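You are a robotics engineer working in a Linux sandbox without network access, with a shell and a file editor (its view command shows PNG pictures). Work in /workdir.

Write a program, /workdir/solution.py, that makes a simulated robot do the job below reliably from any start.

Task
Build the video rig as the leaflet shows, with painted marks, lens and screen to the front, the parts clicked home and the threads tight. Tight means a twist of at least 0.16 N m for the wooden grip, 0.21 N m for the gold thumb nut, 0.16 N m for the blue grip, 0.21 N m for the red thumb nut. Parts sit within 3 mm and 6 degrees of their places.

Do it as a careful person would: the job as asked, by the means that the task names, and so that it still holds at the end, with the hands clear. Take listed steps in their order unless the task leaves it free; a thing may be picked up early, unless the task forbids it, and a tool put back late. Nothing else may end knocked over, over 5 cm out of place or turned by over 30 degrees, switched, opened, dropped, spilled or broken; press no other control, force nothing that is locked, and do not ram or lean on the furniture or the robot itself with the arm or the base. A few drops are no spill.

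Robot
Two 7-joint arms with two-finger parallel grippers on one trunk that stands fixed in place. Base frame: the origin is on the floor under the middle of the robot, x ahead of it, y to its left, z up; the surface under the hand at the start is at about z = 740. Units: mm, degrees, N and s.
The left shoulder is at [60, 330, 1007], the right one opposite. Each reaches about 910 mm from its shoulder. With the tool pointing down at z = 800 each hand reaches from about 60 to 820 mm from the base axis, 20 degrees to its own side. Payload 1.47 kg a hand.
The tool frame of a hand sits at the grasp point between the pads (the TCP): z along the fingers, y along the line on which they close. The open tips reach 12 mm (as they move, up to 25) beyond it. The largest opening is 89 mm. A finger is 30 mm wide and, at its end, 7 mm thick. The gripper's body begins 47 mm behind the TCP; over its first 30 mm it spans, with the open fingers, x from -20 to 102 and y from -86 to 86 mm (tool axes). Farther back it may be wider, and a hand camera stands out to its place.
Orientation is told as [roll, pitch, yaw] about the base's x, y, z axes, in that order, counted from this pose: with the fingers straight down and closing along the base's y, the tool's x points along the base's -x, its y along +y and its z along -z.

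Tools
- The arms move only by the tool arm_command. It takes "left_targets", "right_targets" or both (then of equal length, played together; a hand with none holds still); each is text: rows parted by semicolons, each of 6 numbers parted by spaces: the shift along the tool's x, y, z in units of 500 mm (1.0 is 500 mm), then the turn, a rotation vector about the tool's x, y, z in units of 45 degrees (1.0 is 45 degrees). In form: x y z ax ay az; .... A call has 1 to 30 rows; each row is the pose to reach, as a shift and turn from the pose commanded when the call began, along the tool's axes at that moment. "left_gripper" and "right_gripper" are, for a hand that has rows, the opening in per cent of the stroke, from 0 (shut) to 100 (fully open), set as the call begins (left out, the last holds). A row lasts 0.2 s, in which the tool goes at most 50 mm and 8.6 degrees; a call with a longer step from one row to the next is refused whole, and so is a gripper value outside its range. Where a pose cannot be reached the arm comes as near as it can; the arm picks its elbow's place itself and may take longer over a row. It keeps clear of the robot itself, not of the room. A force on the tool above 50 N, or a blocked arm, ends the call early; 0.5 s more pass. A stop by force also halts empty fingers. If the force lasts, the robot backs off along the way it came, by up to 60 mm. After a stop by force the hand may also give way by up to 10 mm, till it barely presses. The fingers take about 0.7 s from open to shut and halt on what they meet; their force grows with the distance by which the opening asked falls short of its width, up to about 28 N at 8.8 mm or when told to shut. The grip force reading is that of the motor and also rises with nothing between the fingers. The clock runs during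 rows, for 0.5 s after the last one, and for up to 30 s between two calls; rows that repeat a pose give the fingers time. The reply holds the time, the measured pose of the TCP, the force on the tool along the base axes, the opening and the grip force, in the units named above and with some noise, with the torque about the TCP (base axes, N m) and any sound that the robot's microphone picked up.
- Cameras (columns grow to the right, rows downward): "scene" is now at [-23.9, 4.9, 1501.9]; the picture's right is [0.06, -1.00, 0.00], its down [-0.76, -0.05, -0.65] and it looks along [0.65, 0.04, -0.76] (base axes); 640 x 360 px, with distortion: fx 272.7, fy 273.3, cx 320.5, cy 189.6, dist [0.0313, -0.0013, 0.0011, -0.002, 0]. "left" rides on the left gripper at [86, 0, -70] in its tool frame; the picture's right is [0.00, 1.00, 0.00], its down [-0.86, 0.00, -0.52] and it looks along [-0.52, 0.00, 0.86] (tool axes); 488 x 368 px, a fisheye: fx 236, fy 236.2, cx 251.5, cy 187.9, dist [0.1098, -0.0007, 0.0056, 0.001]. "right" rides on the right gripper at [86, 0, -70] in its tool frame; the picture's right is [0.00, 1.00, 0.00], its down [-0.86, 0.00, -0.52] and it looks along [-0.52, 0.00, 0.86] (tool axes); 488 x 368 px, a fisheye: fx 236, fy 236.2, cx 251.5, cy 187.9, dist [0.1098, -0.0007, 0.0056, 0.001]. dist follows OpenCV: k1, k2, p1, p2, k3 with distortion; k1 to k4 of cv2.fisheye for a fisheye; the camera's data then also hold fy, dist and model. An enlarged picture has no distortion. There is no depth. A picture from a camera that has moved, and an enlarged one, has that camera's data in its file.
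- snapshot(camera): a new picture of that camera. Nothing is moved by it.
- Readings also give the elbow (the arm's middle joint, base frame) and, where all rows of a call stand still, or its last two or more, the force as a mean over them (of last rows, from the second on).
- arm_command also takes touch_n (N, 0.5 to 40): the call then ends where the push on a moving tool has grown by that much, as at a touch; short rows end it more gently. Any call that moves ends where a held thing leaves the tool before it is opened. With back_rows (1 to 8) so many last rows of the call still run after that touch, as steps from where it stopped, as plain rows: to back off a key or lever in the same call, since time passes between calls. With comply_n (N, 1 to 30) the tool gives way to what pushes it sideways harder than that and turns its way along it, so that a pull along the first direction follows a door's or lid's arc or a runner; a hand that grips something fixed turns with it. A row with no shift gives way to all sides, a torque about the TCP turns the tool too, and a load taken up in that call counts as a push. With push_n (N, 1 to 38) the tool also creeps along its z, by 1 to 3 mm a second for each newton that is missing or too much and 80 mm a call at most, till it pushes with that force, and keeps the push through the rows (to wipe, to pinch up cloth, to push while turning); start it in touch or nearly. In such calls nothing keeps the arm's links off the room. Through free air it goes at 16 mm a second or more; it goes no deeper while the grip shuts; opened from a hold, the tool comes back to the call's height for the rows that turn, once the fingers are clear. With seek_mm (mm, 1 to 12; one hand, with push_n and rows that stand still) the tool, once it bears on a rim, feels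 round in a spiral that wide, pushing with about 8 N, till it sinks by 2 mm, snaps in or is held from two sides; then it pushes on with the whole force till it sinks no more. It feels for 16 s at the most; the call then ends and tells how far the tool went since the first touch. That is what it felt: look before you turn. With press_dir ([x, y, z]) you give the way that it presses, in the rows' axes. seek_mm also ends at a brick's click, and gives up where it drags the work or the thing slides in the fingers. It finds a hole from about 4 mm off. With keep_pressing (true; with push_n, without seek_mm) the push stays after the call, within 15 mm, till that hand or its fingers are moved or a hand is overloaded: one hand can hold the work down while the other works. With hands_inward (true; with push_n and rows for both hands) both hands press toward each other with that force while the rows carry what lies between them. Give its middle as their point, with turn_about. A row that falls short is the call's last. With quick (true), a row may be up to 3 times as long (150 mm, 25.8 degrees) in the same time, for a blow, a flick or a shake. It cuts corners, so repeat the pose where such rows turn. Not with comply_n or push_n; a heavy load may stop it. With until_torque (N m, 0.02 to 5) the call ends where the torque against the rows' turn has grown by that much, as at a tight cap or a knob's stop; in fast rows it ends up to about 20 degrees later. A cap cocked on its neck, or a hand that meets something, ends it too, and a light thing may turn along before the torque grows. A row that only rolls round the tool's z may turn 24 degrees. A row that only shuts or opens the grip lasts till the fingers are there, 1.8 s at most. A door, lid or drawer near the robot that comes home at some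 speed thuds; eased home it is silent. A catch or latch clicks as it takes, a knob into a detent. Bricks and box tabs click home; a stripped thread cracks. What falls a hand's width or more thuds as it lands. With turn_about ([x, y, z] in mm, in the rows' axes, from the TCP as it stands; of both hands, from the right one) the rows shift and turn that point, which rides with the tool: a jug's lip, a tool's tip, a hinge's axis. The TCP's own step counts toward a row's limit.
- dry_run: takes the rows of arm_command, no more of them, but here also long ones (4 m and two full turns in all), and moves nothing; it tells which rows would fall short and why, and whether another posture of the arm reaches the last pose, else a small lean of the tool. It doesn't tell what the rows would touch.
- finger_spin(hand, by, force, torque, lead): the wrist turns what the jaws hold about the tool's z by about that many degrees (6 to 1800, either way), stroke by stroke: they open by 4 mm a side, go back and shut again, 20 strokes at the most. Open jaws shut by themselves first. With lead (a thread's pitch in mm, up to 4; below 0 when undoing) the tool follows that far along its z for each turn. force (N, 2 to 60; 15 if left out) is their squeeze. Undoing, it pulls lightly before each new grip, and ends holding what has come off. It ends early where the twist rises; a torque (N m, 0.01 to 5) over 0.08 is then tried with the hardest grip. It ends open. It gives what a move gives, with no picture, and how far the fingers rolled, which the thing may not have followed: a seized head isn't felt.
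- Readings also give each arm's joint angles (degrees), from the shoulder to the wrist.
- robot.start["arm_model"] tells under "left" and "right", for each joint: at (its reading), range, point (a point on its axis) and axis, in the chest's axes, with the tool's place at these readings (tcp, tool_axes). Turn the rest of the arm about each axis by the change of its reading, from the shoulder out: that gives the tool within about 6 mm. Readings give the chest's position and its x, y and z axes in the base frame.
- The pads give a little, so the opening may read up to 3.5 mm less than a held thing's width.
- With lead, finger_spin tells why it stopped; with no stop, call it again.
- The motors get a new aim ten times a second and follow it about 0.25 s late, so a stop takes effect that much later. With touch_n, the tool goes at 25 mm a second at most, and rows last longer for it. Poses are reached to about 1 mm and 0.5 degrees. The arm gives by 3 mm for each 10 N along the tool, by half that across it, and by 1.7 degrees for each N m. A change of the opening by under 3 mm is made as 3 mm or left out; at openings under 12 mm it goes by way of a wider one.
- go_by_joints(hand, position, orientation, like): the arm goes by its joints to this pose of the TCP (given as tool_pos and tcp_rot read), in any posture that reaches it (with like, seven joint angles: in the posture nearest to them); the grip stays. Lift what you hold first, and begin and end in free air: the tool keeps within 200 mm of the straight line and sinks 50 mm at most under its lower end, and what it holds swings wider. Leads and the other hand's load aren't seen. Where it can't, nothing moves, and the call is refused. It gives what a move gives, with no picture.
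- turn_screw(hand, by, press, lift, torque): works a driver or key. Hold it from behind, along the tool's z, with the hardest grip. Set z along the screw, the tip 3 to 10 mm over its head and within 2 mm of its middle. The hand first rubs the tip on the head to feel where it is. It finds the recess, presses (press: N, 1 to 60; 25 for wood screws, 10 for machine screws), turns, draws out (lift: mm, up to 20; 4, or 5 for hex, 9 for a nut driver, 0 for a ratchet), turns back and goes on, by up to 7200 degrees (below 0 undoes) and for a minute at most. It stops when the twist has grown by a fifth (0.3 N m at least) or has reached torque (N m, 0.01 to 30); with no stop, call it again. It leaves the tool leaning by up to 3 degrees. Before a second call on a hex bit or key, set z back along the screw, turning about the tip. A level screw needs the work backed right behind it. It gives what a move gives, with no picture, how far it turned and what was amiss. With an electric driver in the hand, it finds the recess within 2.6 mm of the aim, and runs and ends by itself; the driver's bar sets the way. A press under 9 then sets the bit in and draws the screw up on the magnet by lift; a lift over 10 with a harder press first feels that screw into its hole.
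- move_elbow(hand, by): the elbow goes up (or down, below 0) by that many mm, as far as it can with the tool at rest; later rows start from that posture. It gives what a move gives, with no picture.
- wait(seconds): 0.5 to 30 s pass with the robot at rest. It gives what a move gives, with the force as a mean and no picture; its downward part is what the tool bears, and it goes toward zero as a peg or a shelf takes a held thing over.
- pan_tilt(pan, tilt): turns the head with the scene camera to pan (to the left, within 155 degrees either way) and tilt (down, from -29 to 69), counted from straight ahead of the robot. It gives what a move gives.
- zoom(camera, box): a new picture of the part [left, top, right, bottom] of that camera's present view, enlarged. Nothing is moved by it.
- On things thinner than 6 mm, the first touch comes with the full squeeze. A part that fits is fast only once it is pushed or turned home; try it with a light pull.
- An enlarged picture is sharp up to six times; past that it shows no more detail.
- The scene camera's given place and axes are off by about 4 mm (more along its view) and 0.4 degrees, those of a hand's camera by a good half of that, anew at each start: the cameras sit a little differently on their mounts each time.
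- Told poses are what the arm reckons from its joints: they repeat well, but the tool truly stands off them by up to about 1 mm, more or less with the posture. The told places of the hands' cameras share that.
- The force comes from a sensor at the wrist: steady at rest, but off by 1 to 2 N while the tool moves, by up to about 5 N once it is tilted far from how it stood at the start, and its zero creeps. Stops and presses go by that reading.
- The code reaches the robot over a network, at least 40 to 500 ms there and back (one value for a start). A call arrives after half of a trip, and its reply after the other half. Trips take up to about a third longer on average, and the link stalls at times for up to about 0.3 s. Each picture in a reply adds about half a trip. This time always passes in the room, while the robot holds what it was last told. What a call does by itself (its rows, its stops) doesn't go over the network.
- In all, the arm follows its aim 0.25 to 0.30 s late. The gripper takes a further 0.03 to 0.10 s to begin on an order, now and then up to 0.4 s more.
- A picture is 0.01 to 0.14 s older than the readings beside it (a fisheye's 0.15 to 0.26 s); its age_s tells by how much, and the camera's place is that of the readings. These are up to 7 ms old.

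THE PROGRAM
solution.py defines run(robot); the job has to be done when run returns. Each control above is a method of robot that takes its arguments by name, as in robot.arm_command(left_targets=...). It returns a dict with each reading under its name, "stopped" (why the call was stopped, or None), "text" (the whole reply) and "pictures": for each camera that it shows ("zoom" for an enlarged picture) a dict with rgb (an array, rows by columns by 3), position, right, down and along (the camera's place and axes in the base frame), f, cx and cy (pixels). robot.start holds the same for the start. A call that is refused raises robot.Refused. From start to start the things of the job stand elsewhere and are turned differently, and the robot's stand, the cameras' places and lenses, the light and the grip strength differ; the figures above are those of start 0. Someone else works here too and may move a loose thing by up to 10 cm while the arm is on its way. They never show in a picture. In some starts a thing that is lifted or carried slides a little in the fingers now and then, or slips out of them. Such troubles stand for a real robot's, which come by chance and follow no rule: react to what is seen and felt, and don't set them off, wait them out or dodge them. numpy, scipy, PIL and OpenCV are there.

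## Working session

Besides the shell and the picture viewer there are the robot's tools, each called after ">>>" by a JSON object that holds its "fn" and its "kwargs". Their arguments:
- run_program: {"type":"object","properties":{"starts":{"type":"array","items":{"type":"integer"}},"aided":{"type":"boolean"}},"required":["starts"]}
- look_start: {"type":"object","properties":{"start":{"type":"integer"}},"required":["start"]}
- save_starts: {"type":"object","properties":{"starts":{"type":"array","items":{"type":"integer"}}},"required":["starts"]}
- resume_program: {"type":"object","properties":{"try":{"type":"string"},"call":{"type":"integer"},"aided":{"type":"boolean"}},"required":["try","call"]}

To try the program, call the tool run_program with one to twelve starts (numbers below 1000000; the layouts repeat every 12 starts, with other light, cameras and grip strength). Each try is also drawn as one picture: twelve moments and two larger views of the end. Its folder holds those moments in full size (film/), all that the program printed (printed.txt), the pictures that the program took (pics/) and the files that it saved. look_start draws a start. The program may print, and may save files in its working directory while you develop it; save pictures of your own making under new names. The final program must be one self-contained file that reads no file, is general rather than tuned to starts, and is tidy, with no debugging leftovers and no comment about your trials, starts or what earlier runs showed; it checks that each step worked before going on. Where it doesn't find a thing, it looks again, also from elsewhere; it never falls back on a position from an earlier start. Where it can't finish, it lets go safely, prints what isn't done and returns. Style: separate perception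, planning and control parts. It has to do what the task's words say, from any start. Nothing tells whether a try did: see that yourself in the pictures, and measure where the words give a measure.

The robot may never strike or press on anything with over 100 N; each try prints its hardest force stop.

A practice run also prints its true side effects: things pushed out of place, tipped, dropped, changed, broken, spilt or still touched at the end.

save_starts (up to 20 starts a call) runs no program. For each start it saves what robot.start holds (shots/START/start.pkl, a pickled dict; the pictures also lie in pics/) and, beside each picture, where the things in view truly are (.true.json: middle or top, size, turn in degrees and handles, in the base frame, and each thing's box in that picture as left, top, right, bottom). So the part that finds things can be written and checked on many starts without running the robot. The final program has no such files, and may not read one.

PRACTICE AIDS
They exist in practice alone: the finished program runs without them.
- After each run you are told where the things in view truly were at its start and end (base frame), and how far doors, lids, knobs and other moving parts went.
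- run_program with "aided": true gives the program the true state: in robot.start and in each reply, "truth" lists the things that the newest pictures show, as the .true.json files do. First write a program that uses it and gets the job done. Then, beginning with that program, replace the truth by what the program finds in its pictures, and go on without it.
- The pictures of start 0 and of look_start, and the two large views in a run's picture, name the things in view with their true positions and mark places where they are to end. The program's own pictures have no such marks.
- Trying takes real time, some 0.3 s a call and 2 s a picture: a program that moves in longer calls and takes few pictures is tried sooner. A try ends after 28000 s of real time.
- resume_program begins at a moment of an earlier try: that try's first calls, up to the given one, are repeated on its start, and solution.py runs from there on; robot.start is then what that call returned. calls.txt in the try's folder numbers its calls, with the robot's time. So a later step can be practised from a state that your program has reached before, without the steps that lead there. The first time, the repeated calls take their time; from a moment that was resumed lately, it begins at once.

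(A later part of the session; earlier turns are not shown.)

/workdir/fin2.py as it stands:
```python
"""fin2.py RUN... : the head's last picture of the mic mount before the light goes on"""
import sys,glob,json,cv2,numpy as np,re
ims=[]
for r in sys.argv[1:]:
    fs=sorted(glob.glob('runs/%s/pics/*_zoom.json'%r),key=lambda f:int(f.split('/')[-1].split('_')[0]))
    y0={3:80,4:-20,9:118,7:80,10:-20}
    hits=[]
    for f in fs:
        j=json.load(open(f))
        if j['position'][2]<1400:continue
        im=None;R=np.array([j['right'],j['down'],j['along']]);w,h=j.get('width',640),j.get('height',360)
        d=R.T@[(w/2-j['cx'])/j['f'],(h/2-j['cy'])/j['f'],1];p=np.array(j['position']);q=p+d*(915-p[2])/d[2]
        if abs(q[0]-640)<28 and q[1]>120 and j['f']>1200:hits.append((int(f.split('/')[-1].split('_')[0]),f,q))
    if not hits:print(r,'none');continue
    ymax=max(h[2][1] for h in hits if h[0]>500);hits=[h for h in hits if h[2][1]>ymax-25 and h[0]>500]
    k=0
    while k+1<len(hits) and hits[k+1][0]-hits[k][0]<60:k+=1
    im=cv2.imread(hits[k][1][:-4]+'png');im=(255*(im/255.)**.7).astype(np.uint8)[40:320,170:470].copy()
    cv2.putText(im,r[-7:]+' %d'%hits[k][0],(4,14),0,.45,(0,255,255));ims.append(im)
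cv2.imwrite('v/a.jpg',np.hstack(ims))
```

>>> {"fn": "run_program", "kwargs": {"starts": [52,53,54,55]}}

```text
start 52: the program ran to its end; ended at 2274 s after 996 calls; force stops 0; side effects: none; picture: runs/036_start52/film.png
truly, at the start (base frame, mm): rig base plate middle [695.0, -20.0, 760.0], turned -90.0 degrees; yellow filter middle [780.0, 330.0, 794.0], turned -90.0 degrees; purple filter middle [780.0, 220.0, 794.0], turned -90.0 degrees; lens hood middle [353.0, 284.0, 760.0], turned -28.0 degrees; top bar middle [525.0, -20.0, 759.0], turned -90.0 degrees; white diffuser middle [780.0, -395.0, 779.0], turned -90.0 degrees; release plate middle [600.0, 150.0, 758.0], turned -90.0 degrees; white camera middle [670.0, 205.0, 791.0], turned -90.0 degrees; orange battery middle [390.0, 215.0, 747.0], turned -133.0 degrees; memory card middle [540.0, 230.0, 764.0], turned -90.0 degrees; bubble level middle [626.0, 333.0, 759.0], turned 46.0 degrees; filter holder middle [719.0, 319.0, 774.0], turned -112.0 degrees; wooden grip middle [692.0, -233.0, 763.0], turned -160.0 degrees; gold thumb nut middle [629.0, -447.0, 752.0], turned -39.0 degrees; blue grip middle [764.0, -206.0, 763.0], turned 75.0 degrees; red thumb nut middle [502.0, -266.0, 755.0], turned -112.0 degrees
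truly, at the end (base frame, mm): rig base plate middle [692.0, -21.0, 760.0], turned -90.0 degrees; yellow filter middle [641.0, -20.0, 815.0], turned -91.0 degrees; purple filter middle [659.0, -20.0, 815.0], turned -91.0 degrees; lens hood middle [606.0, -21.0, 812.0], turned -91.0 degrees; top bar middle [736.0, -21.0, 898.0], turned -90.0 degrees; white diffuser middle [719.0, -21.0, 949.0], turned -90.0 degrees; release plate middle [737.0, -21.0, 771.0], turned -90.0 degrees; white camera middle [717.0, -21.0, 818.0], turned -90.0 degrees; orange battery middle [741.0, 16.0, 833.0], turned -90.0 degrees; memory card middle [740.0, -59.0, 837.0], turned -90.0 degrees; bubble level middle [737.0, -21.0, 867.0], turned 0.0 degrees; filter holder middle [643.0, -21.0, 800.0], turned -91.0 degrees; wooden grip middle [737.0, 76.0, 834.0], turned -167.0 degrees; gold thumb nut middle [737.0, 76.0, 904.0], turned 33.0 degrees; blue grip middle [737.0, -118.0, 834.0], turned -170.0 degrees; red thumb nut middle [737.0, -118.0, 904.0], turned -67.0 degrees
The rig is built.

start 53: the program ran to its end; ended at 2234 s after 1047 calls; force stops 0; side effects: none; picture: runs/036_start53/film.png
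truly, at the start (base frame, mm): rig base plate middle [695.0, 30.0, 760.0], turned -90.0 degrees; yellow filter middle [780.0, 380.0, 794.0], turned -90.0 degrees; purple filter middle [780.0, 270.0, 794.0], turned -90.0 degrees; lens hood middle [505.0, 399.0, 785.0], turned 90.0 degrees; top bar middle [525.0, 30.0, 759.0], turned -90.0 degrees; white diffuser middle [780.0, -345.0, 779.0], turned -90.0 degrees; release plate middle [600.0, 200.0, 758.0], turned -90.0 degrees; white camera middle [670.0, 255.0, 791.0], turned -90.0 degrees; orange battery middle [581.0, 318.0, 755.0], turned -120.0 degrees; memory card middle [540.0, 280.0, 764.0], turned -90.0 degrees; bubble level middle [450.0, 386.0, 751.0], turned -38.0 degrees; filter holder middle [694.0, 374.0, 774.0], turned 48.0 degrees; wooden grip middle [780.0, -140.0, 821.0], turned -90.0 degrees; gold thumb nut middle [644.0, -231.0, 755.0], turned -167.0 degrees; blue grip middle [705.0, -140.0, 821.0], turned -90.0 degrees; red thumb nut middle [507.0, -230.0, 755.0], turned -83.0 degrees
truly, at the end (base frame, mm): rig base plate middle [690.0, 30.0, 760.0], turned -90.0 degrees; yellow filter middle [639.0, 31.0, 815.0], turned -90.0 degrees; purple filter middle [657.0, 30.0, 815.0], turned -90.0 degrees; lens hood middle [604.0, 30.0, 812.0], turned -90.0 degrees; top bar middle [734.0, 30.0, 898.0], turned -90.0 degrees; white diffuser middle [717.0, 30.0, 949.0], turned -90.0 degrees; release plate middle [735.0, 30.0, 771.0], turned -90.0 degrees; white camera middle [715.0, 30.0, 818.0], turned -90.0 degrees; orange battery middle [739.0, 67.0, 833.0], turned 90.0 degrees; memory card middle [739.0, -8.0, 837.0], turned -90.0 degrees; bubble level middle [735.0, 30.0, 867.0], turned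 -90.0 degrees; filter holder middle [641.0, 30.0, 800.0], turned -90.0 degrees; wooden grip middle [735.0, 127.0, 834.0], turned 61.0 degrees; gold thumb nut middle [735.0, 127.0, 904.0], turned 1.0 degrees; blue grip middle [735.0, -67.0, 834.0], turned 20.0 degrees; red thumb nut middle [735.0, -67.0, 904.0], turned 34.0 degrees
Setback with the top bar: it slipped out of the fingers.
Setback with the release plate: the fingers did not find it as thick as it is.
The rig is built.

start 54: the program ran to its end; ended at 2251 s after 967 calls; force stops 0; side effects: none; picture: runs/036_start54/film.png
truly, at the start (base frame, mm): rig base plate middle [695.0, 30.0, 760.0], turned -90.0 degrees; yellow filter middle [780.0, 380.0, 794.0], turned -90.0 degrees; purple filter middle [780.0, 270.0, 794.0], turned -90.0 degrees; lens hood middle [362.0, 296.0, 760.0], turned -63.0 degrees; top bar middle [435.0, 91.0, 756.0], turned 66.0 degrees; white diffuser middle [780.0, -345.0, 779.0], turned -90.0 degrees; release plate middle [600.0, 200.0, 758.0], turned -90.0 degrees; white camera middle [670.0, 255.0, 791.0], turned -90.0 degrees; orange battery middle [628.0, 422.0, 755.0], turned -63.0 degrees; memory card middle [540.0, 280.0, 764.0], turned -90.0 degrees; bubble level middle [601.0, 327.0, 759.0], turned -106.0 degrees; filter holder middle [698.0, 417.0, 774.0], turned 13.0 degrees; wooden grip middle [780.0, -140.0, 821.0], turned -90.0 degrees; gold thumb nut middle [635.0, -135.0, 755.0], turned -90.0 degrees; blue grip middle [705.0, -140.0, 821.0], turned -90.0 degrees; red thumb nut middle [502.0, -210.0, 755.0], turned 146.0 degrees
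truly, at the end (base frame, mm): rig base plate middle [691.0, 31.0, 760.0], turned -90.0 degrees; yellow filter middle [640.0, 32.0, 815.0], turned -89.0 degrees; purple filter middle [658.0, 32.0, 815.0], turned -89.0 degrees; lens hood middle [605.0, 31.0, 812.0], turned -89.0 degrees; top bar middle [735.0, 31.0, 898.0], turned -90.0 degrees; white diffuser middle [718.0, 30.0, 949.0], turned -90.0 degrees; release plate middle [736.0, 31.0, 771.0], turned -90.0 degrees; white camera middle [716.0, 31.0, 818.0], turned -90.0 degrees; orange battery middle [740.0, 69.0, 833.0], turned -90.0 degrees; memory card middle [740.0, -6.0, 837.0], turned -90.0 degrees; bubble level middle [736.0, 32.0, 867.0], turned -90.0 degrees; filter holder middle [642.0, 31.0, 800.0], turned -89.0 degrees; wooden grip middle [736.0, 128.0, 834.0], turned 59.0 degrees; gold thumb nut middle [736.0, 128.0, 904.0], turned -2.0 degrees; blue grip middle [736.0, -66.0, 834.0], turned 18.0 degrees; red thumb nut middle [736.0, -66.0, 904.0], turned -176.0 degrees
Setback with the teal battery: there is no clear way for the hand.
The rig is built.

start 55: the program ran to its end; ended at 2484 s after 1189 calls; force stops 0; side effects: none; picture: runs/036_start55/film.png
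truly, at the start (base frame, mm): rig base plate middle [695.0, 30.0, 760.0], turned -90.0 degrees; yellow filter middle [780.0, 380.0, 794.0], turned -90.0 degrees; purple filter middle [780.0, 270.0, 794.0], turned -90.0 degrees; lens hood middle [438.0, 340.0, 760.0], turned 74.0 degrees; top bar middle [490.0, 92.0, 758.0], turned 93.0 degrees; white diffuser middle [780.0, -345.0, 779.0], turned -90.0 degrees; release plate middle [600.0, 200.0, 758.0], turned -90.0 degrees; white camera middle [670.0, 255.0, 791.0], turned -90.0 degrees; orange battery middle [581.0, 315.0, 755.0], turned 66.0 degrees; memory card middle [540.0, 280.0, 764.0], turned -90.0 degrees; bubble level middle [427.0, 281.0, 751.0], turned -28.0 degrees; filter holder middle [683.0, 363.0, 774.0], turned -88.0 degrees; wooden grip middle [797.0, -155.0, 763.0], turned -36.0 degrees; gold thumb nut middle [635.0, -135.0, 755.0], turned -90.0 degrees; blue grip middle [723.0, -148.0, 763.0], turned 126.0 degrees; red thumb nut middle [575.0, -135.0, 755.0], turned -90.0 degrees
truly, at the end (base frame, mm): rig base plate middle [691.0, 30.0, 760.0], turned -90.0 degrees; yellow filter middle [641.0, 30.0, 815.0], turned -90.0 degrees; purple filter middle [659.0, 30.0, 815.0], turned -90.0 degrees; lens hood middle [605.0, 30.0, 812.0], turned -90.0 degrees; top bar middle [736.0, 30.0, 898.0], turned -91.0 degrees; white diffuser middle [719.0, 30.0, 949.0], turned -91.0 degrees; release plate middle [736.0, 29.0, 771.0], turned -91.0 degrees; white camera middle [716.0, 30.0, 818.0], turned -91.0 degrees; orange battery middle [741.0, 66.0, 833.0], turned -90.0 degrees; memory card middle [740.0, -9.0, 837.0], turned -91.0 degrees; bubble level middle [736.0, 30.0, 867.0], turned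 -91.0 degrees; filter holder middle [642.0, 30.0, 800.0], turned -90.0 degrees; wooden grip middle [737.0, 127.0, 834.0], turned 108.0 degrees; gold thumb nut middle [737.0, 127.0, 904.0], turned -1.0 degrees; blue grip middle [736.0, -68.0, 834.0], turned 62.0 degrees; red thumb nut middle [736.0, -67.0, 904.0], turned -10.0 degrees
Setback with the LED light: it slipped out of the fingers.
The rig is built.
```

```bash
cd /workdir && cat fin.py && python3 fin.py 036_start52 036_start53 036_start54 036_start55 && cmp solution.py cand_036.py && echo same
```

```text
"""fin.py RUN... : the audit pictures (three before the final pushes) of each run, one row a run"""
import sys,glob,json,cv2,numpy as np,re
rows=[]
for r in sys.argv[1:]:
    fs=sorted(glob.glob('runs/%s/pics/*_zoom.png'%r),key=lambda f:int(f.split('/')[-1].split('_')[0]))
    n=[int(f.split('/')[-1].split('_')[0]) for f in fs]
    ims=[]
    for f in fs[-12:-9]+fs[-3:-2]:
        im=cv2.imread(f);im=(255*(im/255.)**.7).astype(np.uint8);s=400/im.shape[0];im=cv2.resize(im,None,fx=s,fy=s,interpolation=cv2.INTER_AREA)
        if im.shape[1]>460:c=im.shape[1]//2;im=im[:,c-230:c+230].copy()
        cv2.putText(im,r[-7:]+' '+f.split('/')[-1][:4],(4,14),0,.45,(0,255,255));ims.append(im)
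    rows.append(np.hstack(ims))
W=max(r.shape[1] for r in rows)
cv2.imwrite('v/a.jpg',np.vstack([np.pad(r,((0,0),(0,W-r.shape[1]),(0,0))) for r in rows]))
same
```

View /workdir/v/a.jpg

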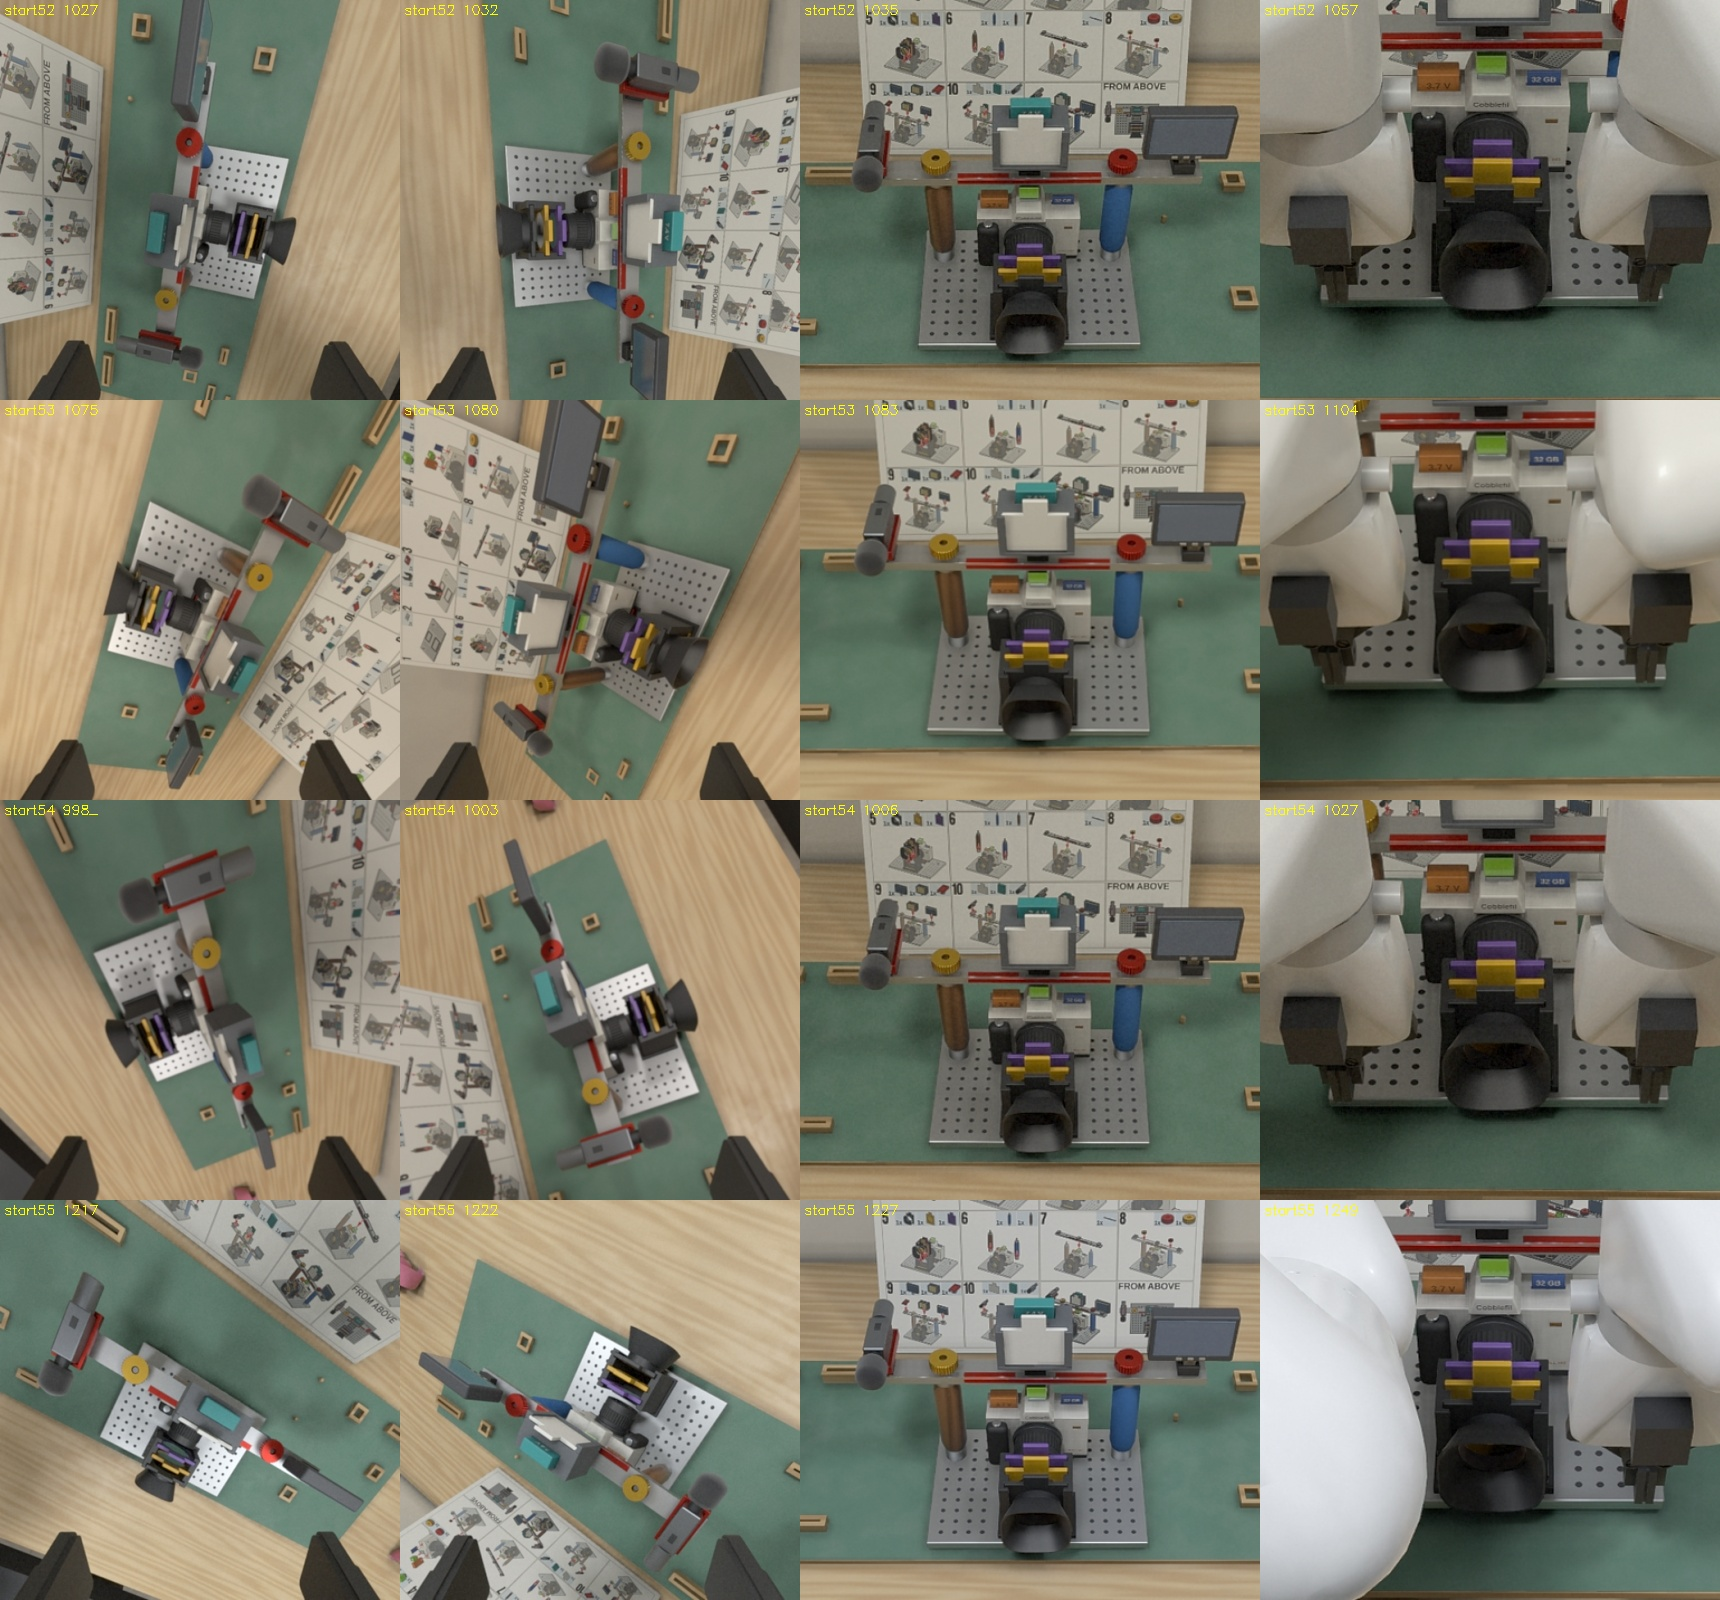

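```bash
cd /workdir && python3 fin2.py 036_start52 036_start53 036_start54 036_start55; grep -n "def screw_on" -A36 src/g_control.py; grep -n finger_spin runs/036_start52/calls.txt | cut -c1-260
```

```text
411:    def screw_on(self, torque):
412-        """Starts the held part on its thread under a light push, then spins it till it is tight."""
413-        arms, hand = self.arms, self.grip.hand
414-        arms.push(hand, 6)
415-        arms.command({hand: pose(R=rot(np.outer(np.arange(1, 13) * 13.5, Z)))}, push_n=6, comply_n=1)
416-        arms.ease_off(hand)
417-        for _ in range(4):
418-            if arms.call("finger_spin", hand=hand, by=900, force=20, torque=torque, lead=THREAD_PITCH):
419-                break
420-        tight = "torque asked for" in arms.readings["text"]
421-        self.let_go(8.0)
422-        return tight
423-
424-    def push_plate(self, goal):
425-        """From in front of its edge: slides the base plate to this pose with both hands."""
426-        arms, plate = self.arms, self.scene.rig[PLATE].pose
427-        for hand in HANDS:
428-            arms.move(hand, shifted(plate @ pushing_pose(hand), 4 * plate[:3, 0]), 2, touch_n=2)
429-        stations = line(plate, goal, 6, 1) @ inv(plate)
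430-        for chunk in np.array_split(stations, len(stations) // 31 + 1):
431-            tools = {hand: arms.tool(hand) for hand in HANDS}
432-            motions = chunk @ plate @ inv(self.scene.rig[PLATE].pose)
433-            arms.command({hand: inv(tool) @ motions @ tool for hand, tool in tools.items()}, touch_n=35)
434-            middle = np.mean([arms.tool(hand)[:3, 3] - tool[:3, 3] for hand, tool in tools.items()], 0)
435-            self.scene.move_rig(shifted(pose(self.scene.rig[PLATE].pose[:3, 3], (chunk[-1] @ plate)[:3, :3]), middle))
436-        arms.command({hand: inv(arms.tool(hand)) @ shifted(arms.tool(hand), -12 * goal[:3, 0])[None] for hand in HANDS})
437-
438-
439-def ring(radius, count):
440-    turns = np.arange(count) * 2 * np.pi / count
441-    return list(radius * np.c_[np.cos(turns), np.sin(turns)])
442-
443-
444-SHALLOW = 9.0               # in joints less deep than this, the catch begins right at the mouth
445-CATCH = 22.0                # in deeper ones it may begin this far above the seat
446-THREAD_PITCH = 1.27
447-SEARCHES = [np.zeros(2)] + ring(1.0, 4), [np.zeros(2)] + ring(1.9, 6)
490:490 953.9 s finger_spin
491:491 990.6 s finger_spin
541:541 1141.0 s finger_spin
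542:542 1178.2 s finger_spin
622:622 1370.0 s finger_spin
623:623 1431.4 s finger_spin
624:624 1457.0 s finger_spin
655:655 1566.3 s finger_spin
656:656 1626.3 s finger_spin
657:657 1651.9 s finger_spin
```

View /workdir/v/a.jpg

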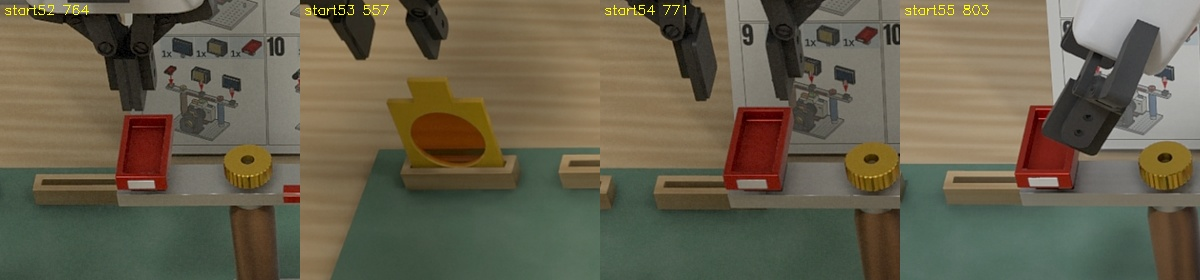

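```bash
cd /workdir && cat fin2.py; ls runs/036_start53/pics | sed -n 1,6p
```

```text
"""fin2.py RUN... : the head's last picture of the mic mount before the light goes on"""
import sys,glob,json,cv2,numpy as np,re
ims=[]
for r in sys.argv[1:]:
    fs=sorted(glob.glob('runs/%s/pics/*_zoom.json'%r),key=lambda f:int(f.split('/')[-1].split('_')[0]))
    y0={3:80,4:-20,9:118,7:80,10:-20}
    hits=[]
    for f in fs:
        j=json.load(open(f))
        if j['position'][2]<1400:continue
        im=None;R=np.array([j['right'],j['down'],j['along']]);w,h=j.get('width',640),j.get('height',360)
        d=R.T@[(w/2-j['cx'])/j['f'],(h/2-j['cy'])/j['f'],1];p=np.array(j['position']);q=p+d*(915-p[2])/d[2]
        if abs(q[0]-640)<28 and q[1]>120 and j['f']>1200:hits.append((int(f.split('/')[-1].split('_')[0]),f,q))
    if not hits:print(r,'none');continue
    ymax=max(h[2][1] for h in hits if h[0]>500);hits=[h for h in hits if h[2][1]>ymax-25 and h[0]>500]
    k=0
    while k+1<len(hits) and hits[k+1][0]-hits[k][0]<60:k+=1
    im=cv2.imread(hits[k][1][:-4]+'png');im=(255*(im/255.)**.7).astype(np.uint8)[40:320,170:470].copy()
    cv2.putText(im,r[-7:]+' %d'%hits[k][0],(4,14),0,.45,(0,255,255));ims.append(im)
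cv2.imwrite('v/a.jpg',np.hstack(ims))
000_left.json
000_left.png
000_right.json
000_right.png
000_scene.json
000_scene.png
```

```bash
cd /workdir && sed -i 's/ymax=max(h\[2\]\[1\] for h in hits if h\[0\]>500);hits=\[h for h in hits if h\[2\]\[1\]>ymax-25 and h\[0\]>500\]/n0=int([l for l in open("runs\/%s\/calls.txt"%r) if "finger_spin" in l][-1].split()[0])+30;ymax=max(h[2][1] for h in hits if h[0]>n0);hits=[h for h in hits if h[2][1]>ymax-25 and h[0]>n0]/' fin2.py && python3 fin2.py 036_start52 036_start53 036_start54 036_start55
```

```text
(no output)
```

View /workdir/v/a.jpg

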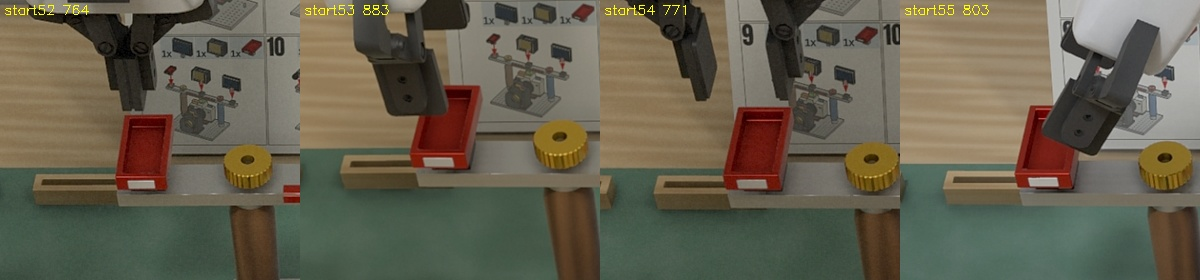

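>>> {"fn": "run_program", "kwargs": {"starts": [56,57,58,59,60,61,62,63]}}

```text
start 56: the program ran to its end; ended at 2363 s after 1022 calls; force stops 0; side effects: none; picture: runs/037_start56/film.png
truly, at the start (base frame, mm): rig base plate middle [695.0, 30.0, 760.0], turned -90.0 degrees; yellow filter middle [780.0, 380.0, 794.0], turned -90.0 degrees; purple filter middle [780.0, 270.0, 794.0], turned -90.0 degrees; lens hood middle [600.0, 404.0, 788.0], turned -114.0 degrees; top bar middle [472.0, 66.0, 758.0], turned -70.0 degrees; white diffuser middle [780.0, -345.0, 779.0], turned -90.0 degrees; release plate middle [600.0, 200.0, 758.0], turned -90.0 degrees; white camera middle [715.0, 252.0, 791.0], turned -90.0 degrees; orange battery middle [486.0, 425.0, 753.0], turned 106.0 degrees; memory card middle [540.0, 280.0, 764.0], turned -90.0 degrees; bubble level middle [426.0, 352.0, 751.0], turned 108.0 degrees; filter holder middle [677.0, 451.0, 772.0], turned -81.0 degrees; wooden grip middle [710.0, -191.0, 763.0], turned -101.0 degrees; gold thumb nut middle [646.0, -399.0, 749.0], turned 126.0 degrees; blue grip middle [767.0, -160.0, 763.0], turned -123.0 degrees; red thumb nut middle [549.0, -337.0, 755.0], turned 77.0 degrees
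truly, at the end (base frame, mm): rig base plate middle [692.0, 31.0, 760.0], turned -90.0 degrees; yellow filter middle [641.0, 31.0, 815.0], turned -90.0 degrees; purple filter middle [659.0, 31.0, 815.0], turned -90.0 degrees; lens hood middle [606.0, 31.0, 812.0], turned -90.0 degrees; top bar middle [736.0, 30.0, 898.0], turned -90.0 degrees; white diffuser middle [719.0, 30.0, 949.0], turned -91.0 degrees; release plate middle [737.0, 31.0, 771.0], turned -90.0 degrees; white camera middle [717.0, 31.0, 818.0], turned -91.0 degrees; orange battery middle [741.0, 67.0, 833.0], turned -91.0 degrees; memory card middle [740.0, -8.0, 837.0], turned -91.0 degrees; bubble level middle [737.0, 31.0, 867.0], turned 179.0 degrees; filter holder middle [643.0, 31.0, 800.0], turned -90.0 degrees; wooden grip middle [737.0, 128.0, 834.0], turned -166.0 degrees; gold thumb nut middle [737.0, 128.0, 904.0], turned -160.0 degrees; blue grip middle [736.0, -66.0, 834.0], turned 32.0 degrees; red thumb nut middle [736.0, -66.0, 904.0], turned -132.0 degrees
The rig is built.

start 57: the program ran to its end; ended at 2235 s after 992 calls; force stops 0; side effects: none; picture: runs/037_start57/film.png
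truly, at the start (base frame, mm): rig base plate middle [690.0, 118.0, 760.0], turned -90.0 degrees; yellow filter middle [774.0, 468.0, 794.0], turned -90.0 degrees; purple filter middle [775.0, 358.0, 794.0], turned -90.0 degrees; lens hood middle [482.0, 388.0, 784.0], turned 77.0 degrees; top bar middle [438.0, 134.0, 757.0], turned -57.0 degrees; white diffuser middle [775.0, -257.0, 779.0], turned -90.0 degrees; release plate middle [595.0, 288.0, 758.0], turned -90.0 degrees; white camera middle [691.0, 354.0, 791.0], turned -74.0 degrees; orange battery middle [522.0, 488.0, 770.0], turned -82.0 degrees; memory card middle [535.0, 368.0, 764.0], turned -90.0 degrees; bubble level middle [364.0, 454.0, 751.0], turned -144.0 degrees; filter holder middle [658.0, 491.0, 774.0], turned 178.0 degrees; wooden grip middle [775.0, -52.0, 821.0], turned -90.0 degrees; gold thumb nut middle [630.0, -47.0, 755.0], turned -90.0 degrees; blue grip middle [682.0, -52.0, 821.0], turned -178.0 degrees; red thumb nut middle [604.0, -121.0, 755.0], turned 84.0 degrees
truly, at the end (base frame, mm): rig base plate middle [686.0, 119.0, 760.0], turned -90.0 degrees; yellow filter middle [635.0, 119.0, 815.0], turned -90.0 degrees; purple filter middle [654.0, 119.0, 815.0], turned -90.0 degrees; lens hood middle [600.0, 119.0, 812.0], turned -90.0 degrees; top bar middle [730.0, 119.0, 898.0], turned -90.0 degrees; white diffuser middle [713.0, 120.0, 949.0], turned -90.0 degrees; release plate middle [731.0, 119.0, 771.0], turned -90.0 degrees; white camera middle [711.0, 118.0, 818.0], turned -88.0 degrees; orange battery middle [733.0, 156.0, 833.0], turned 92.0 degrees; memory card middle [736.0, 81.0, 837.0], turned -87.0 degrees; bubble level middle [731.0, 119.0, 867.0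], turned -179.0 degrees; filter holder middle [637.0, 119.0, 800.0], turned -90.0 degrees; wooden grip middle [731.0, 216.0, 834.0], turned 117.0 degrees; gold thumb nut middle [731.0, 216.0, 904.0], turned -42.0 degrees; blue grip middle [731.0, 22.0, 834.0], turned -69.0 degrees; red thumb nut middle [731.0, 22.0, 904.0], turned -178.0 degrees
Setback with the red thumb nut: it slipped out of the fingers.
The rig is built.

start 58: the program ran to its end; ended at 1971 s after 937 calls; force stops 0; side effects: none; picture: runs/037_start58/film.png
truly, at the start (base frame, mm): rig base plate middle [695.0, 30.0, 760.0], turned -90.0 degrees; yellow filter middle [780.0, 380.0, 794.0], turned -90.0 degrees; purple filter middle [780.0, 270.0, 794.0], turned -90.0 degrees; lens hood middle [607.0, 419.0, 788.0], turned -91.0 degrees; top bar middle [426.0, 115.0, 751.0], turned 103.0 degrees; white diffuser middle [780.0, -345.0, 779.0], turned -90.0 degrees; release plate middle [600.0, 200.0, 758.0], turned -90.0 degrees; white camera middle [670.0, 255.0, 791.0], turned -90.0 degrees; orange battery middle [582.0, 302.0, 755.0], turned -104.0 degrees; memory card middle [540.0, 280.0, 764.0], turned -90.0 degrees; bubble level middle [370.0, 382.0, 751.0], turned 39.0 degrees; filter holder middle [715.0, 425.0, 774.0], turned 120.0 degrees; wooden grip middle [780.0, -140.0, 821.0], turned -90.0 degrees; gold thumb nut middle [635.0, -135.0, 755.0], turned -90.0 degrees; blue grip middle [705.0, -140.0, 821.0], turned -90.0 degrees; red thumb nut middle [589.0, -162.0, 755.0], turned -159.0 degrees
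truly, at the end (base frame, mm): rig base plate middle [690.0, 31.0, 760.0], turned -90.0 degrees; yellow filter middle [640.0, 31.0, 815.0], turned -90.0 degrees; purple filter middle [657.0, 31.0, 815.0], turned -90.0 degrees; lens hood middle [604.0, 31.0, 812.0], turned -90.0 degrees; top bar middle [734.0, 30.0, 898.0], turned -90.0 degrees; white diffuser middle [717.0, 30.0, 949.0], turned -90.0 degrees; release plate middle [734.0, 31.0, 771.0], turned -90.0 degrees; white camera middle [714.0, 31.0, 818.0], turned -90.0 degrees; orange battery middle [739.0, 68.0, 833.0], turned 90.0 degrees; memory card middle [738.0, -7.0, 837.0], turned -90.0 degrees; bubble level middle [734.0, 31.0, 867.0], turned 89.0 degrees; filter holder middle [641.0, 31.0, 800.0], turned -90.0 degrees; wooden grip middle [735.0, 128.0, 834.0], turned 72.0 degrees; gold thumb nut middle [735.0, 128.0, 904.0], turned -3.0 degrees; blue grip middle [734.0, -66.0, 834.0], turned 23.0 degrees; red thumb nut middle [734.0, -66.0, 904.0], turned -99.0 degrees
The rig is built.

start 59: the program ran to its end; ended at 2127 s after 970 calls; force stops 0; side effects: none; picture: runs/037_start59/film.png
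truly, at the start (base frame, mm): rig base plate middle [695.0, 30.0, 760.0], turned -90.0 degrees; yellow filter middle [780.0, 380.0, 794.0], turned -90.0 degrees; purple filter middle [780.0, 270.0, 794.0], turned -90.0 degrees; lens hood middle [482.0, 367.0, 786.0], turned 151.0 degrees; top bar middle [525.0, 30.0, 759.0], turned -90.0 degrees; white diffuser middle [780.0, -345.0, 779.0], turned -90.0 degrees; release plate middle [600.0, 200.0, 758.0], turned -90.0 degrees; white camera middle [670.0, 255.0, 791.0], turned -90.0 degrees; orange battery middle [573.0, 310.0, 755.0], turned 37.0 degrees; memory card middle [540.0, 280.0, 764.0], turned -90.0 degrees; bubble level middle [600.0, 408.0, 759.0], turned -134.0 degrees; filter holder middle [696.0, 436.0, 774.0], turned 110.0 degrees; wooden grip middle [780.0, -140.0, 821.0], turned -90.0 degrees; gold thumb nut middle [635.0, -135.0, 755.0], turned -90.0 degrees; blue grip middle [694.0, -165.0, 763.0], turned 94.0 degrees; red thumb nut middle [514.0, -248.0, 755.0], turned -158.0 degrees
truly, at the end (base frame, mm): rig base plate middle [692.0, 31.0, 760.0], turned -90.0 degrees; yellow filter middle [641.0, 30.0, 815.0], turned -90.0 degrees; purple filter middle [659.0, 31.0, 815.0], turned -90.0 degrees; lens hood middle [606.0, 31.0, 812.0], turned -90.0 degrees; top bar middle [735.0, 30.0, 898.0], turned -90.0 degrees; white diffuser middle [718.0, 30.0, 949.0], turned -90.0 degrees; release plate middle [737.0, 31.0, 771.0], turned -90.0 degrees; white camera middle [717.0, 31.0, 818.0], turned -90.0 degrees; orange battery middle [740.0, 68.0, 833.0], turned -89.0 degrees; memory card middle [741.0, -7.0, 837.0], turned -90.0 degrees; bubble level middle [736.0, 31.0, 867.0], turned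 -90.0 degrees; filter holder middle [643.0, 31.0, 800.0], turned -90.0 degrees; wooden grip middle [736.0, 128.0, 834.0], turned 29.0 degrees; gold thumb nut middle [736.0, 128.0, 904.0], turned 128.0 degrees; blue grip middle [737.0, -66.0, 834.0], turned -156.0 degrees; red thumb nut middle [737.0, -66.0, 904.0], turned -87.0 degrees
The rig is built.

start 60: the program ran to its end; ended at 2380 s after 1139 calls; force stops 0; side effects: none; picture: runs/037_start60/film.png
truly, at the start (base frame, mm): rig base plate middle [695.0, 30.0, 760.0], turned -90.0 degrees; yellow filter middle [780.0, 380.0, 794.0], turned -90.0 degrees; purple filter middle [780.0, 270.0, 794.0], turned -90.0 degrees; lens hood middle [486.0, 397.0, 786.0], turned 67.0 degrees; top bar middle [525.0, 30.0, 759.0], turned -90.0 degrees; white diffuser middle [780.0, -345.0, 779.0], turned -90.0 degrees; release plate middle [600.0, 200.0, 758.0], turned -90.0 degrees; white camera middle [670.0, 255.0, 791.0], turned -90.0 degrees; orange battery middle [601.0, 404.0, 755.0], turned 99.0 degrees; memory card middle [540.0, 280.0, 764.0], turned -90.0 degrees; bubble level middle [404.0, 264.0, 751.0], turned 101.0 degrees; filter holder middle [717.0, 389.0, 774.0], turned -86.0 degrees; wooden grip middle [780.0, -140.0, 821.0], turned -90.0 degrees; gold thumb nut middle [634.0, -222.0, 755.0], turned 169.0 degrees; blue grip middle [705.0, -140.0, 821.0], turned -90.0 degrees; red thumb nut middle [421.0, -131.0, 747.0], turned -100.0 degrees
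truly, at the end (base frame, mm): rig base plate middle [691.0, 30.0, 760.0], turned -90.0 degrees; yellow filter middle [641.0, 30.0, 815.0], turned -90.0 degrees; purple filter middle [659.0, 31.0, 815.0], turned -90.0 degrees; lens hood middle [605.0, 30.0, 812.0], turned -90.0 degrees; top bar middle [735.0, 31.0, 898.0], turned -90.0 degrees; white diffuser middle [718.0, 31.0, 949.0], turned -90.0 degrees; release plate middle [736.0, 30.0, 771.0], turned -90.0 degrees; white camera middle [716.0, 31.0, 818.0], turned -91.0 degrees; orange battery middle [741.0, 67.0, 833.0], turned 89.0 degrees; memory card middle [739.0, -8.0, 837.0], turned -92.0 degrees; bubble level middle [736.0, 30.0, 867.0], turned 90.0 degrees; filter holder middle [642.0, 30.0, 800.0], turned -90.0 degrees; wooden grip middle [736.0, 127.0, 834.0], turned 43.0 degrees; gold thumb nut middle [736.0, 127.0, 904.0], turned -87.0 degrees; blue grip middle [736.0, -67.0, 834.0], turned 19.0 degrees; red thumb nut middle [736.0, -67.0, 904.0], turned -35.0 degrees
Setback with the yellow filter: it slipped out of the fingers.
Setback with the gold thumb nut: it slipped out of the fingers.
Setback with the mic mount: it cannot be lined up in this grasp.
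The rig is built.

start 61: the program ran to its end; ended at 2155 s after 1043 calls; force stops 0; side effects: none; picture: runs/037_start61/film.png
truly, at the start (base frame, mm): rig base plate middle [695.0, 30.0, 760.0], turned -90.0 degrees; yellow filter middle [780.0, 380.0, 794.0], turned -90.0 degrees; purple filter middle [780.0, 270.0, 794.0], turned -90.0 degrees; lens hood middle [469.0, 364.0, 774.0], turned 67.0 degrees; top bar middle [501.0, 25.0, 759.0], turned 81.0 degrees; white diffuser middle [780.0, -345.0, 779.0], turned -90.0 degrees; release plate middle [600.0, 200.0, 758.0], turned -90.0 degrees; white camera middle [696.0, 268.0, 791.0], turned -90.0 degrees; orange battery middle [508.0, 329.0, 755.0], turned -174.0 degrees; memory card middle [540.0, 280.0, 764.0], turned -90.0 degrees; bubble level middle [597.0, 297.0, 759.0], turned -39.0 degrees; filter holder middle [646.0, 395.0, 774.0], turned -77.0 degrees; wooden grip middle [734.0, -169.0, 763.0], turned 93.0 degrees; gold thumb nut middle [633.0, -221.0, 755.0], turned 176.0 degrees; blue grip middle [708.0, -111.0, 763.0], turned 95.0 degrees; red thumb nut middle [489.0, -258.0, 752.0], turned -10.0 degrees
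truly, at the end (base frame, mm): rig base plate middle [692.0, 31.0, 760.0], turned -90.0 degrees; yellow filter middle [642.0, 31.0, 815.0], turned -89.0 degrees; purple filter middle [659.0, 31.0, 815.0], turned -89.0 degrees; lens hood middle [606.0, 30.0, 812.0], turned -89.0 degrees; top bar middle [736.0, 31.0, 898.0], turned -90.0 degrees; white diffuser middle [719.0, 31.0, 949.0], turned -90.0 degrees; release plate middle [737.0, 31.0, 771.0], turned -90.0 degrees; white camera middle [717.0, 31.0, 818.0], turned -90.0 degrees; orange battery middle [740.0, 68.0, 833.0], turned -90.0 degrees; memory card middle [741.0, -7.0, 837.0], turned -90.0 degrees; bubble level middle [736.0, 31.0, 867.0], turned -91.0 degrees; filter holder middle [643.0, 30.0, 800.0], turned -89.0 degrees; wooden grip middle [736.0, 128.0, 834.0], turned -20.0 degrees; gold thumb nut middle [736.0, 128.0, 904.0], turned -88.0 degrees; blue grip middle [737.0, -66.0, 834.0], turned -31.0 degrees; red thumb nut middle [737.0, -66.0, 904.0], turned -56.0 degrees
The rig is built.

start 62: the program ran to its end; ended at 2094 s after 990 calls; force stops 0; side effects: none; picture: runs/037_start62/film.png
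truly, at the start (base frame, mm): rig base plate middle [695.0, 30.0, 760.0], turned -90.0 degrees; yellow filter middle [780.0, 380.0, 794.0], turned -90.0 degrees; purple filter middle [780.0, 270.0, 794.0], turned -90.0 degrees; lens hood middle [532.0, 395.0, 791.0], turned -90.0 degrees; top bar middle [410.0, 44.0, 751.0], turned 86.0 degrees; white diffuser middle [780.0, -345.0, 779.0], turned -90.0 degrees; release plate middle [733.0, 358.0, 758.0], turned 66.0 degrees; white camera middle [632.0, 259.0, 791.0], turned 167.0 degrees; orange battery middle [387.0, 413.0, 747.0], turned 102.0 degrees; memory card middle [540.0, 280.0, 764.0], turned -90.0 degrees; bubble level middle [618.0, 406.0, 759.0], turned -96.0 degrees; filter holder middle [698.0, 458.0, 773.0], turned 4.0 degrees; wooden grip middle [746.0, -133.0, 821.0], turned 52.0 degrees; gold thumb nut middle [640.0, -262.0, 755.0], turned 29.0 degrees; blue grip middle [694.0, -120.0, 763.0], turned 111.0 degrees; red thumb nut middle [603.0, -150.0, 755.0], turned -70.0 degrees
truly, at the end (base frame, mm): rig base plate middle [691.0, 31.0, 760.0], turned -90.0 degrees; yellow filter middle [641.0, 31.0, 815.0], turned -90.0 degrees; purple filter middle [659.0, 31.0, 815.0], turned -90.0 degrees; lens hood middle [605.0, 31.0, 812.0], turned -90.0 degrees; top bar middle [735.0, 31.0, 898.0], turned -90.0 degrees; white diffuser middle [718.0, 31.0, 949.0], turned -90.0 degrees; release plate middle [736.0, 31.0, 771.0], turned -90.0 degrees; white camera middle [716.0, 31.0, 818.0], turned -90.0 degrees; orange battery middle [740.0, 68.0, 833.0], turned 91.0 degrees; memory card middle [740.0, -7.0, 837.0], turned -90.0 degrees; bubble level middle [736.0, 31.0, 867.0], turned -90.0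 degrees; filter holder middle [642.0, 31.0, 800.0], turned -90.0 degrees; wooden grip middle [736.0, 128.0, 834.0], turned -103.0 degrees; gold thumb nut middle [736.0, 128.0, 904.0], turned 168.0 degrees; blue grip middle [736.0, -66.0, 834.0], turned -18.0 degrees; red thumb nut middle [736.0, -66.0, 904.0], turned -15.0 degrees
The rig is built.

start 63: the program ran to its end; ended at 2172 s after 1058 calls; force stops 0; side effects: none; picture: runs/037_start63/film.png
truly, at the start (base frame, mm): rig base plate middle [695.0, 80.0, 760.0], turned -90.0 degrees; yellow filter middle [780.0, 430.0, 794.0], turned -90.0 degrees; purple filter middle [780.0, 320.0, 794.0], turned -90.0 degrees; lens hood middle [602.0, 467.0, 788.0], turned 114.0 degrees; top bar middle [464.0, 128.0, 756.0], turned 98.0 degrees; white diffuser middle [780.0, -295.0, 779.0], turned -90.0 degrees; release plate middle [600.0, 250.0, 758.0], turned -90.0 degrees; white camera middle [670.0, 305.0, 791.0], turned -90.0 degrees; orange battery middle [567.0, 378.0, 755.0], turned 6.0 degrees; memory card middle [540.0, 330.0, 764.0], turned -90.0 degrees; bubble level middle [395.0, 341.0, 751.0], turned -158.0 degrees; filter holder middle [690.0, 445.0, 787.0], turned -90.0 degrees; wooden grip middle [780.0, -90.0, 821.0], turned -90.0 degrees; gold thumb nut middle [635.0, -85.0, 755.0], turned -90.0 degrees; blue grip middle [705.0, -90.0, 821.0], turned -90.0 degrees; red thumb nut middle [521.0, -133.0, 755.0], turned 23.0 degrees
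truly, at the end (base frame, mm): rig base plate middle [690.0, 80.0, 760.0], turned -90.0 degrees; yellow filter middle [640.0, 81.0, 815.0], turned -90.0 degrees; purple filter middle [658.0, 81.0, 815.0], turned -90.0 degrees; lens hood middle [604.0, 81.0, 812.0], turned -90.0 degrees; top bar middle [734.0, 81.0, 898.0], turned -90.0 degrees; white diffuser middle [717.0, 81.0, 949.0], turned -91.0 degrees; release plate middle [735.0, 80.0, 771.0], turned -90.0 degrees; white camera middle [715.0, 81.0, 818.0], turned -92.0 degrees; orange battery middle [741.0, 117.0, 833.0], turned -92.0 degrees; memory card middle [738.0, 42.0, 837.0], turned -92.0 degrees; bubble level middle [735.0, 80.0, 867.0], turned 179.0 degrees; filter holder middle [641.0, 80.0, 800.0], turned -90.0 degrees; wooden grip middle [735.0, 177.0, 834.0], turned 70.0 degrees; gold thumb nut middle [735.0, 177.0, 904.0], turned 3.0 degrees; blue grip middle [735.0, -17.0, 834.0], turned 15.0 degrees; red thumb nut middle [735.0, -17.0, 904.0], turned 130.0 degrees
Setback with the release plate: it slipped out of the fingers.
Setback with the orange battery: it slipped out of the fingers.
Setback with the lens hood: it slipped out of the fingers.
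The rig is built.
```

```bash
cd /workdir && python3 fin.py 037_start56 037_start57 037_start58 037_start59 && cp v/a.jpg v/b1.jpg && python3 fin.py 037_start60 037_start61 037_start62 037_start63 && cp v/a.jpg v/b2.jpg && python3 fin2.py 037_start5{6,7,8,9} && cp v/a.jpg v/m1.jpg && python3 fin2.py 037_start6{0,1,2,3} && cp v/a.jpg v/m2.jpg && python3 -c "
import cv2,numpy as np
cv2.imwrite('v/m.jpg',np.vstack([cv2.imread('v/m1.jpg'),cv2.imread('v/m2.jpg')]))"; cat runs/037_start56/printed.txt; ls runs/037_start56
```

```text
The rig is built.
calls.txt
film
film.png
pics
printed.txt
solution.py
```

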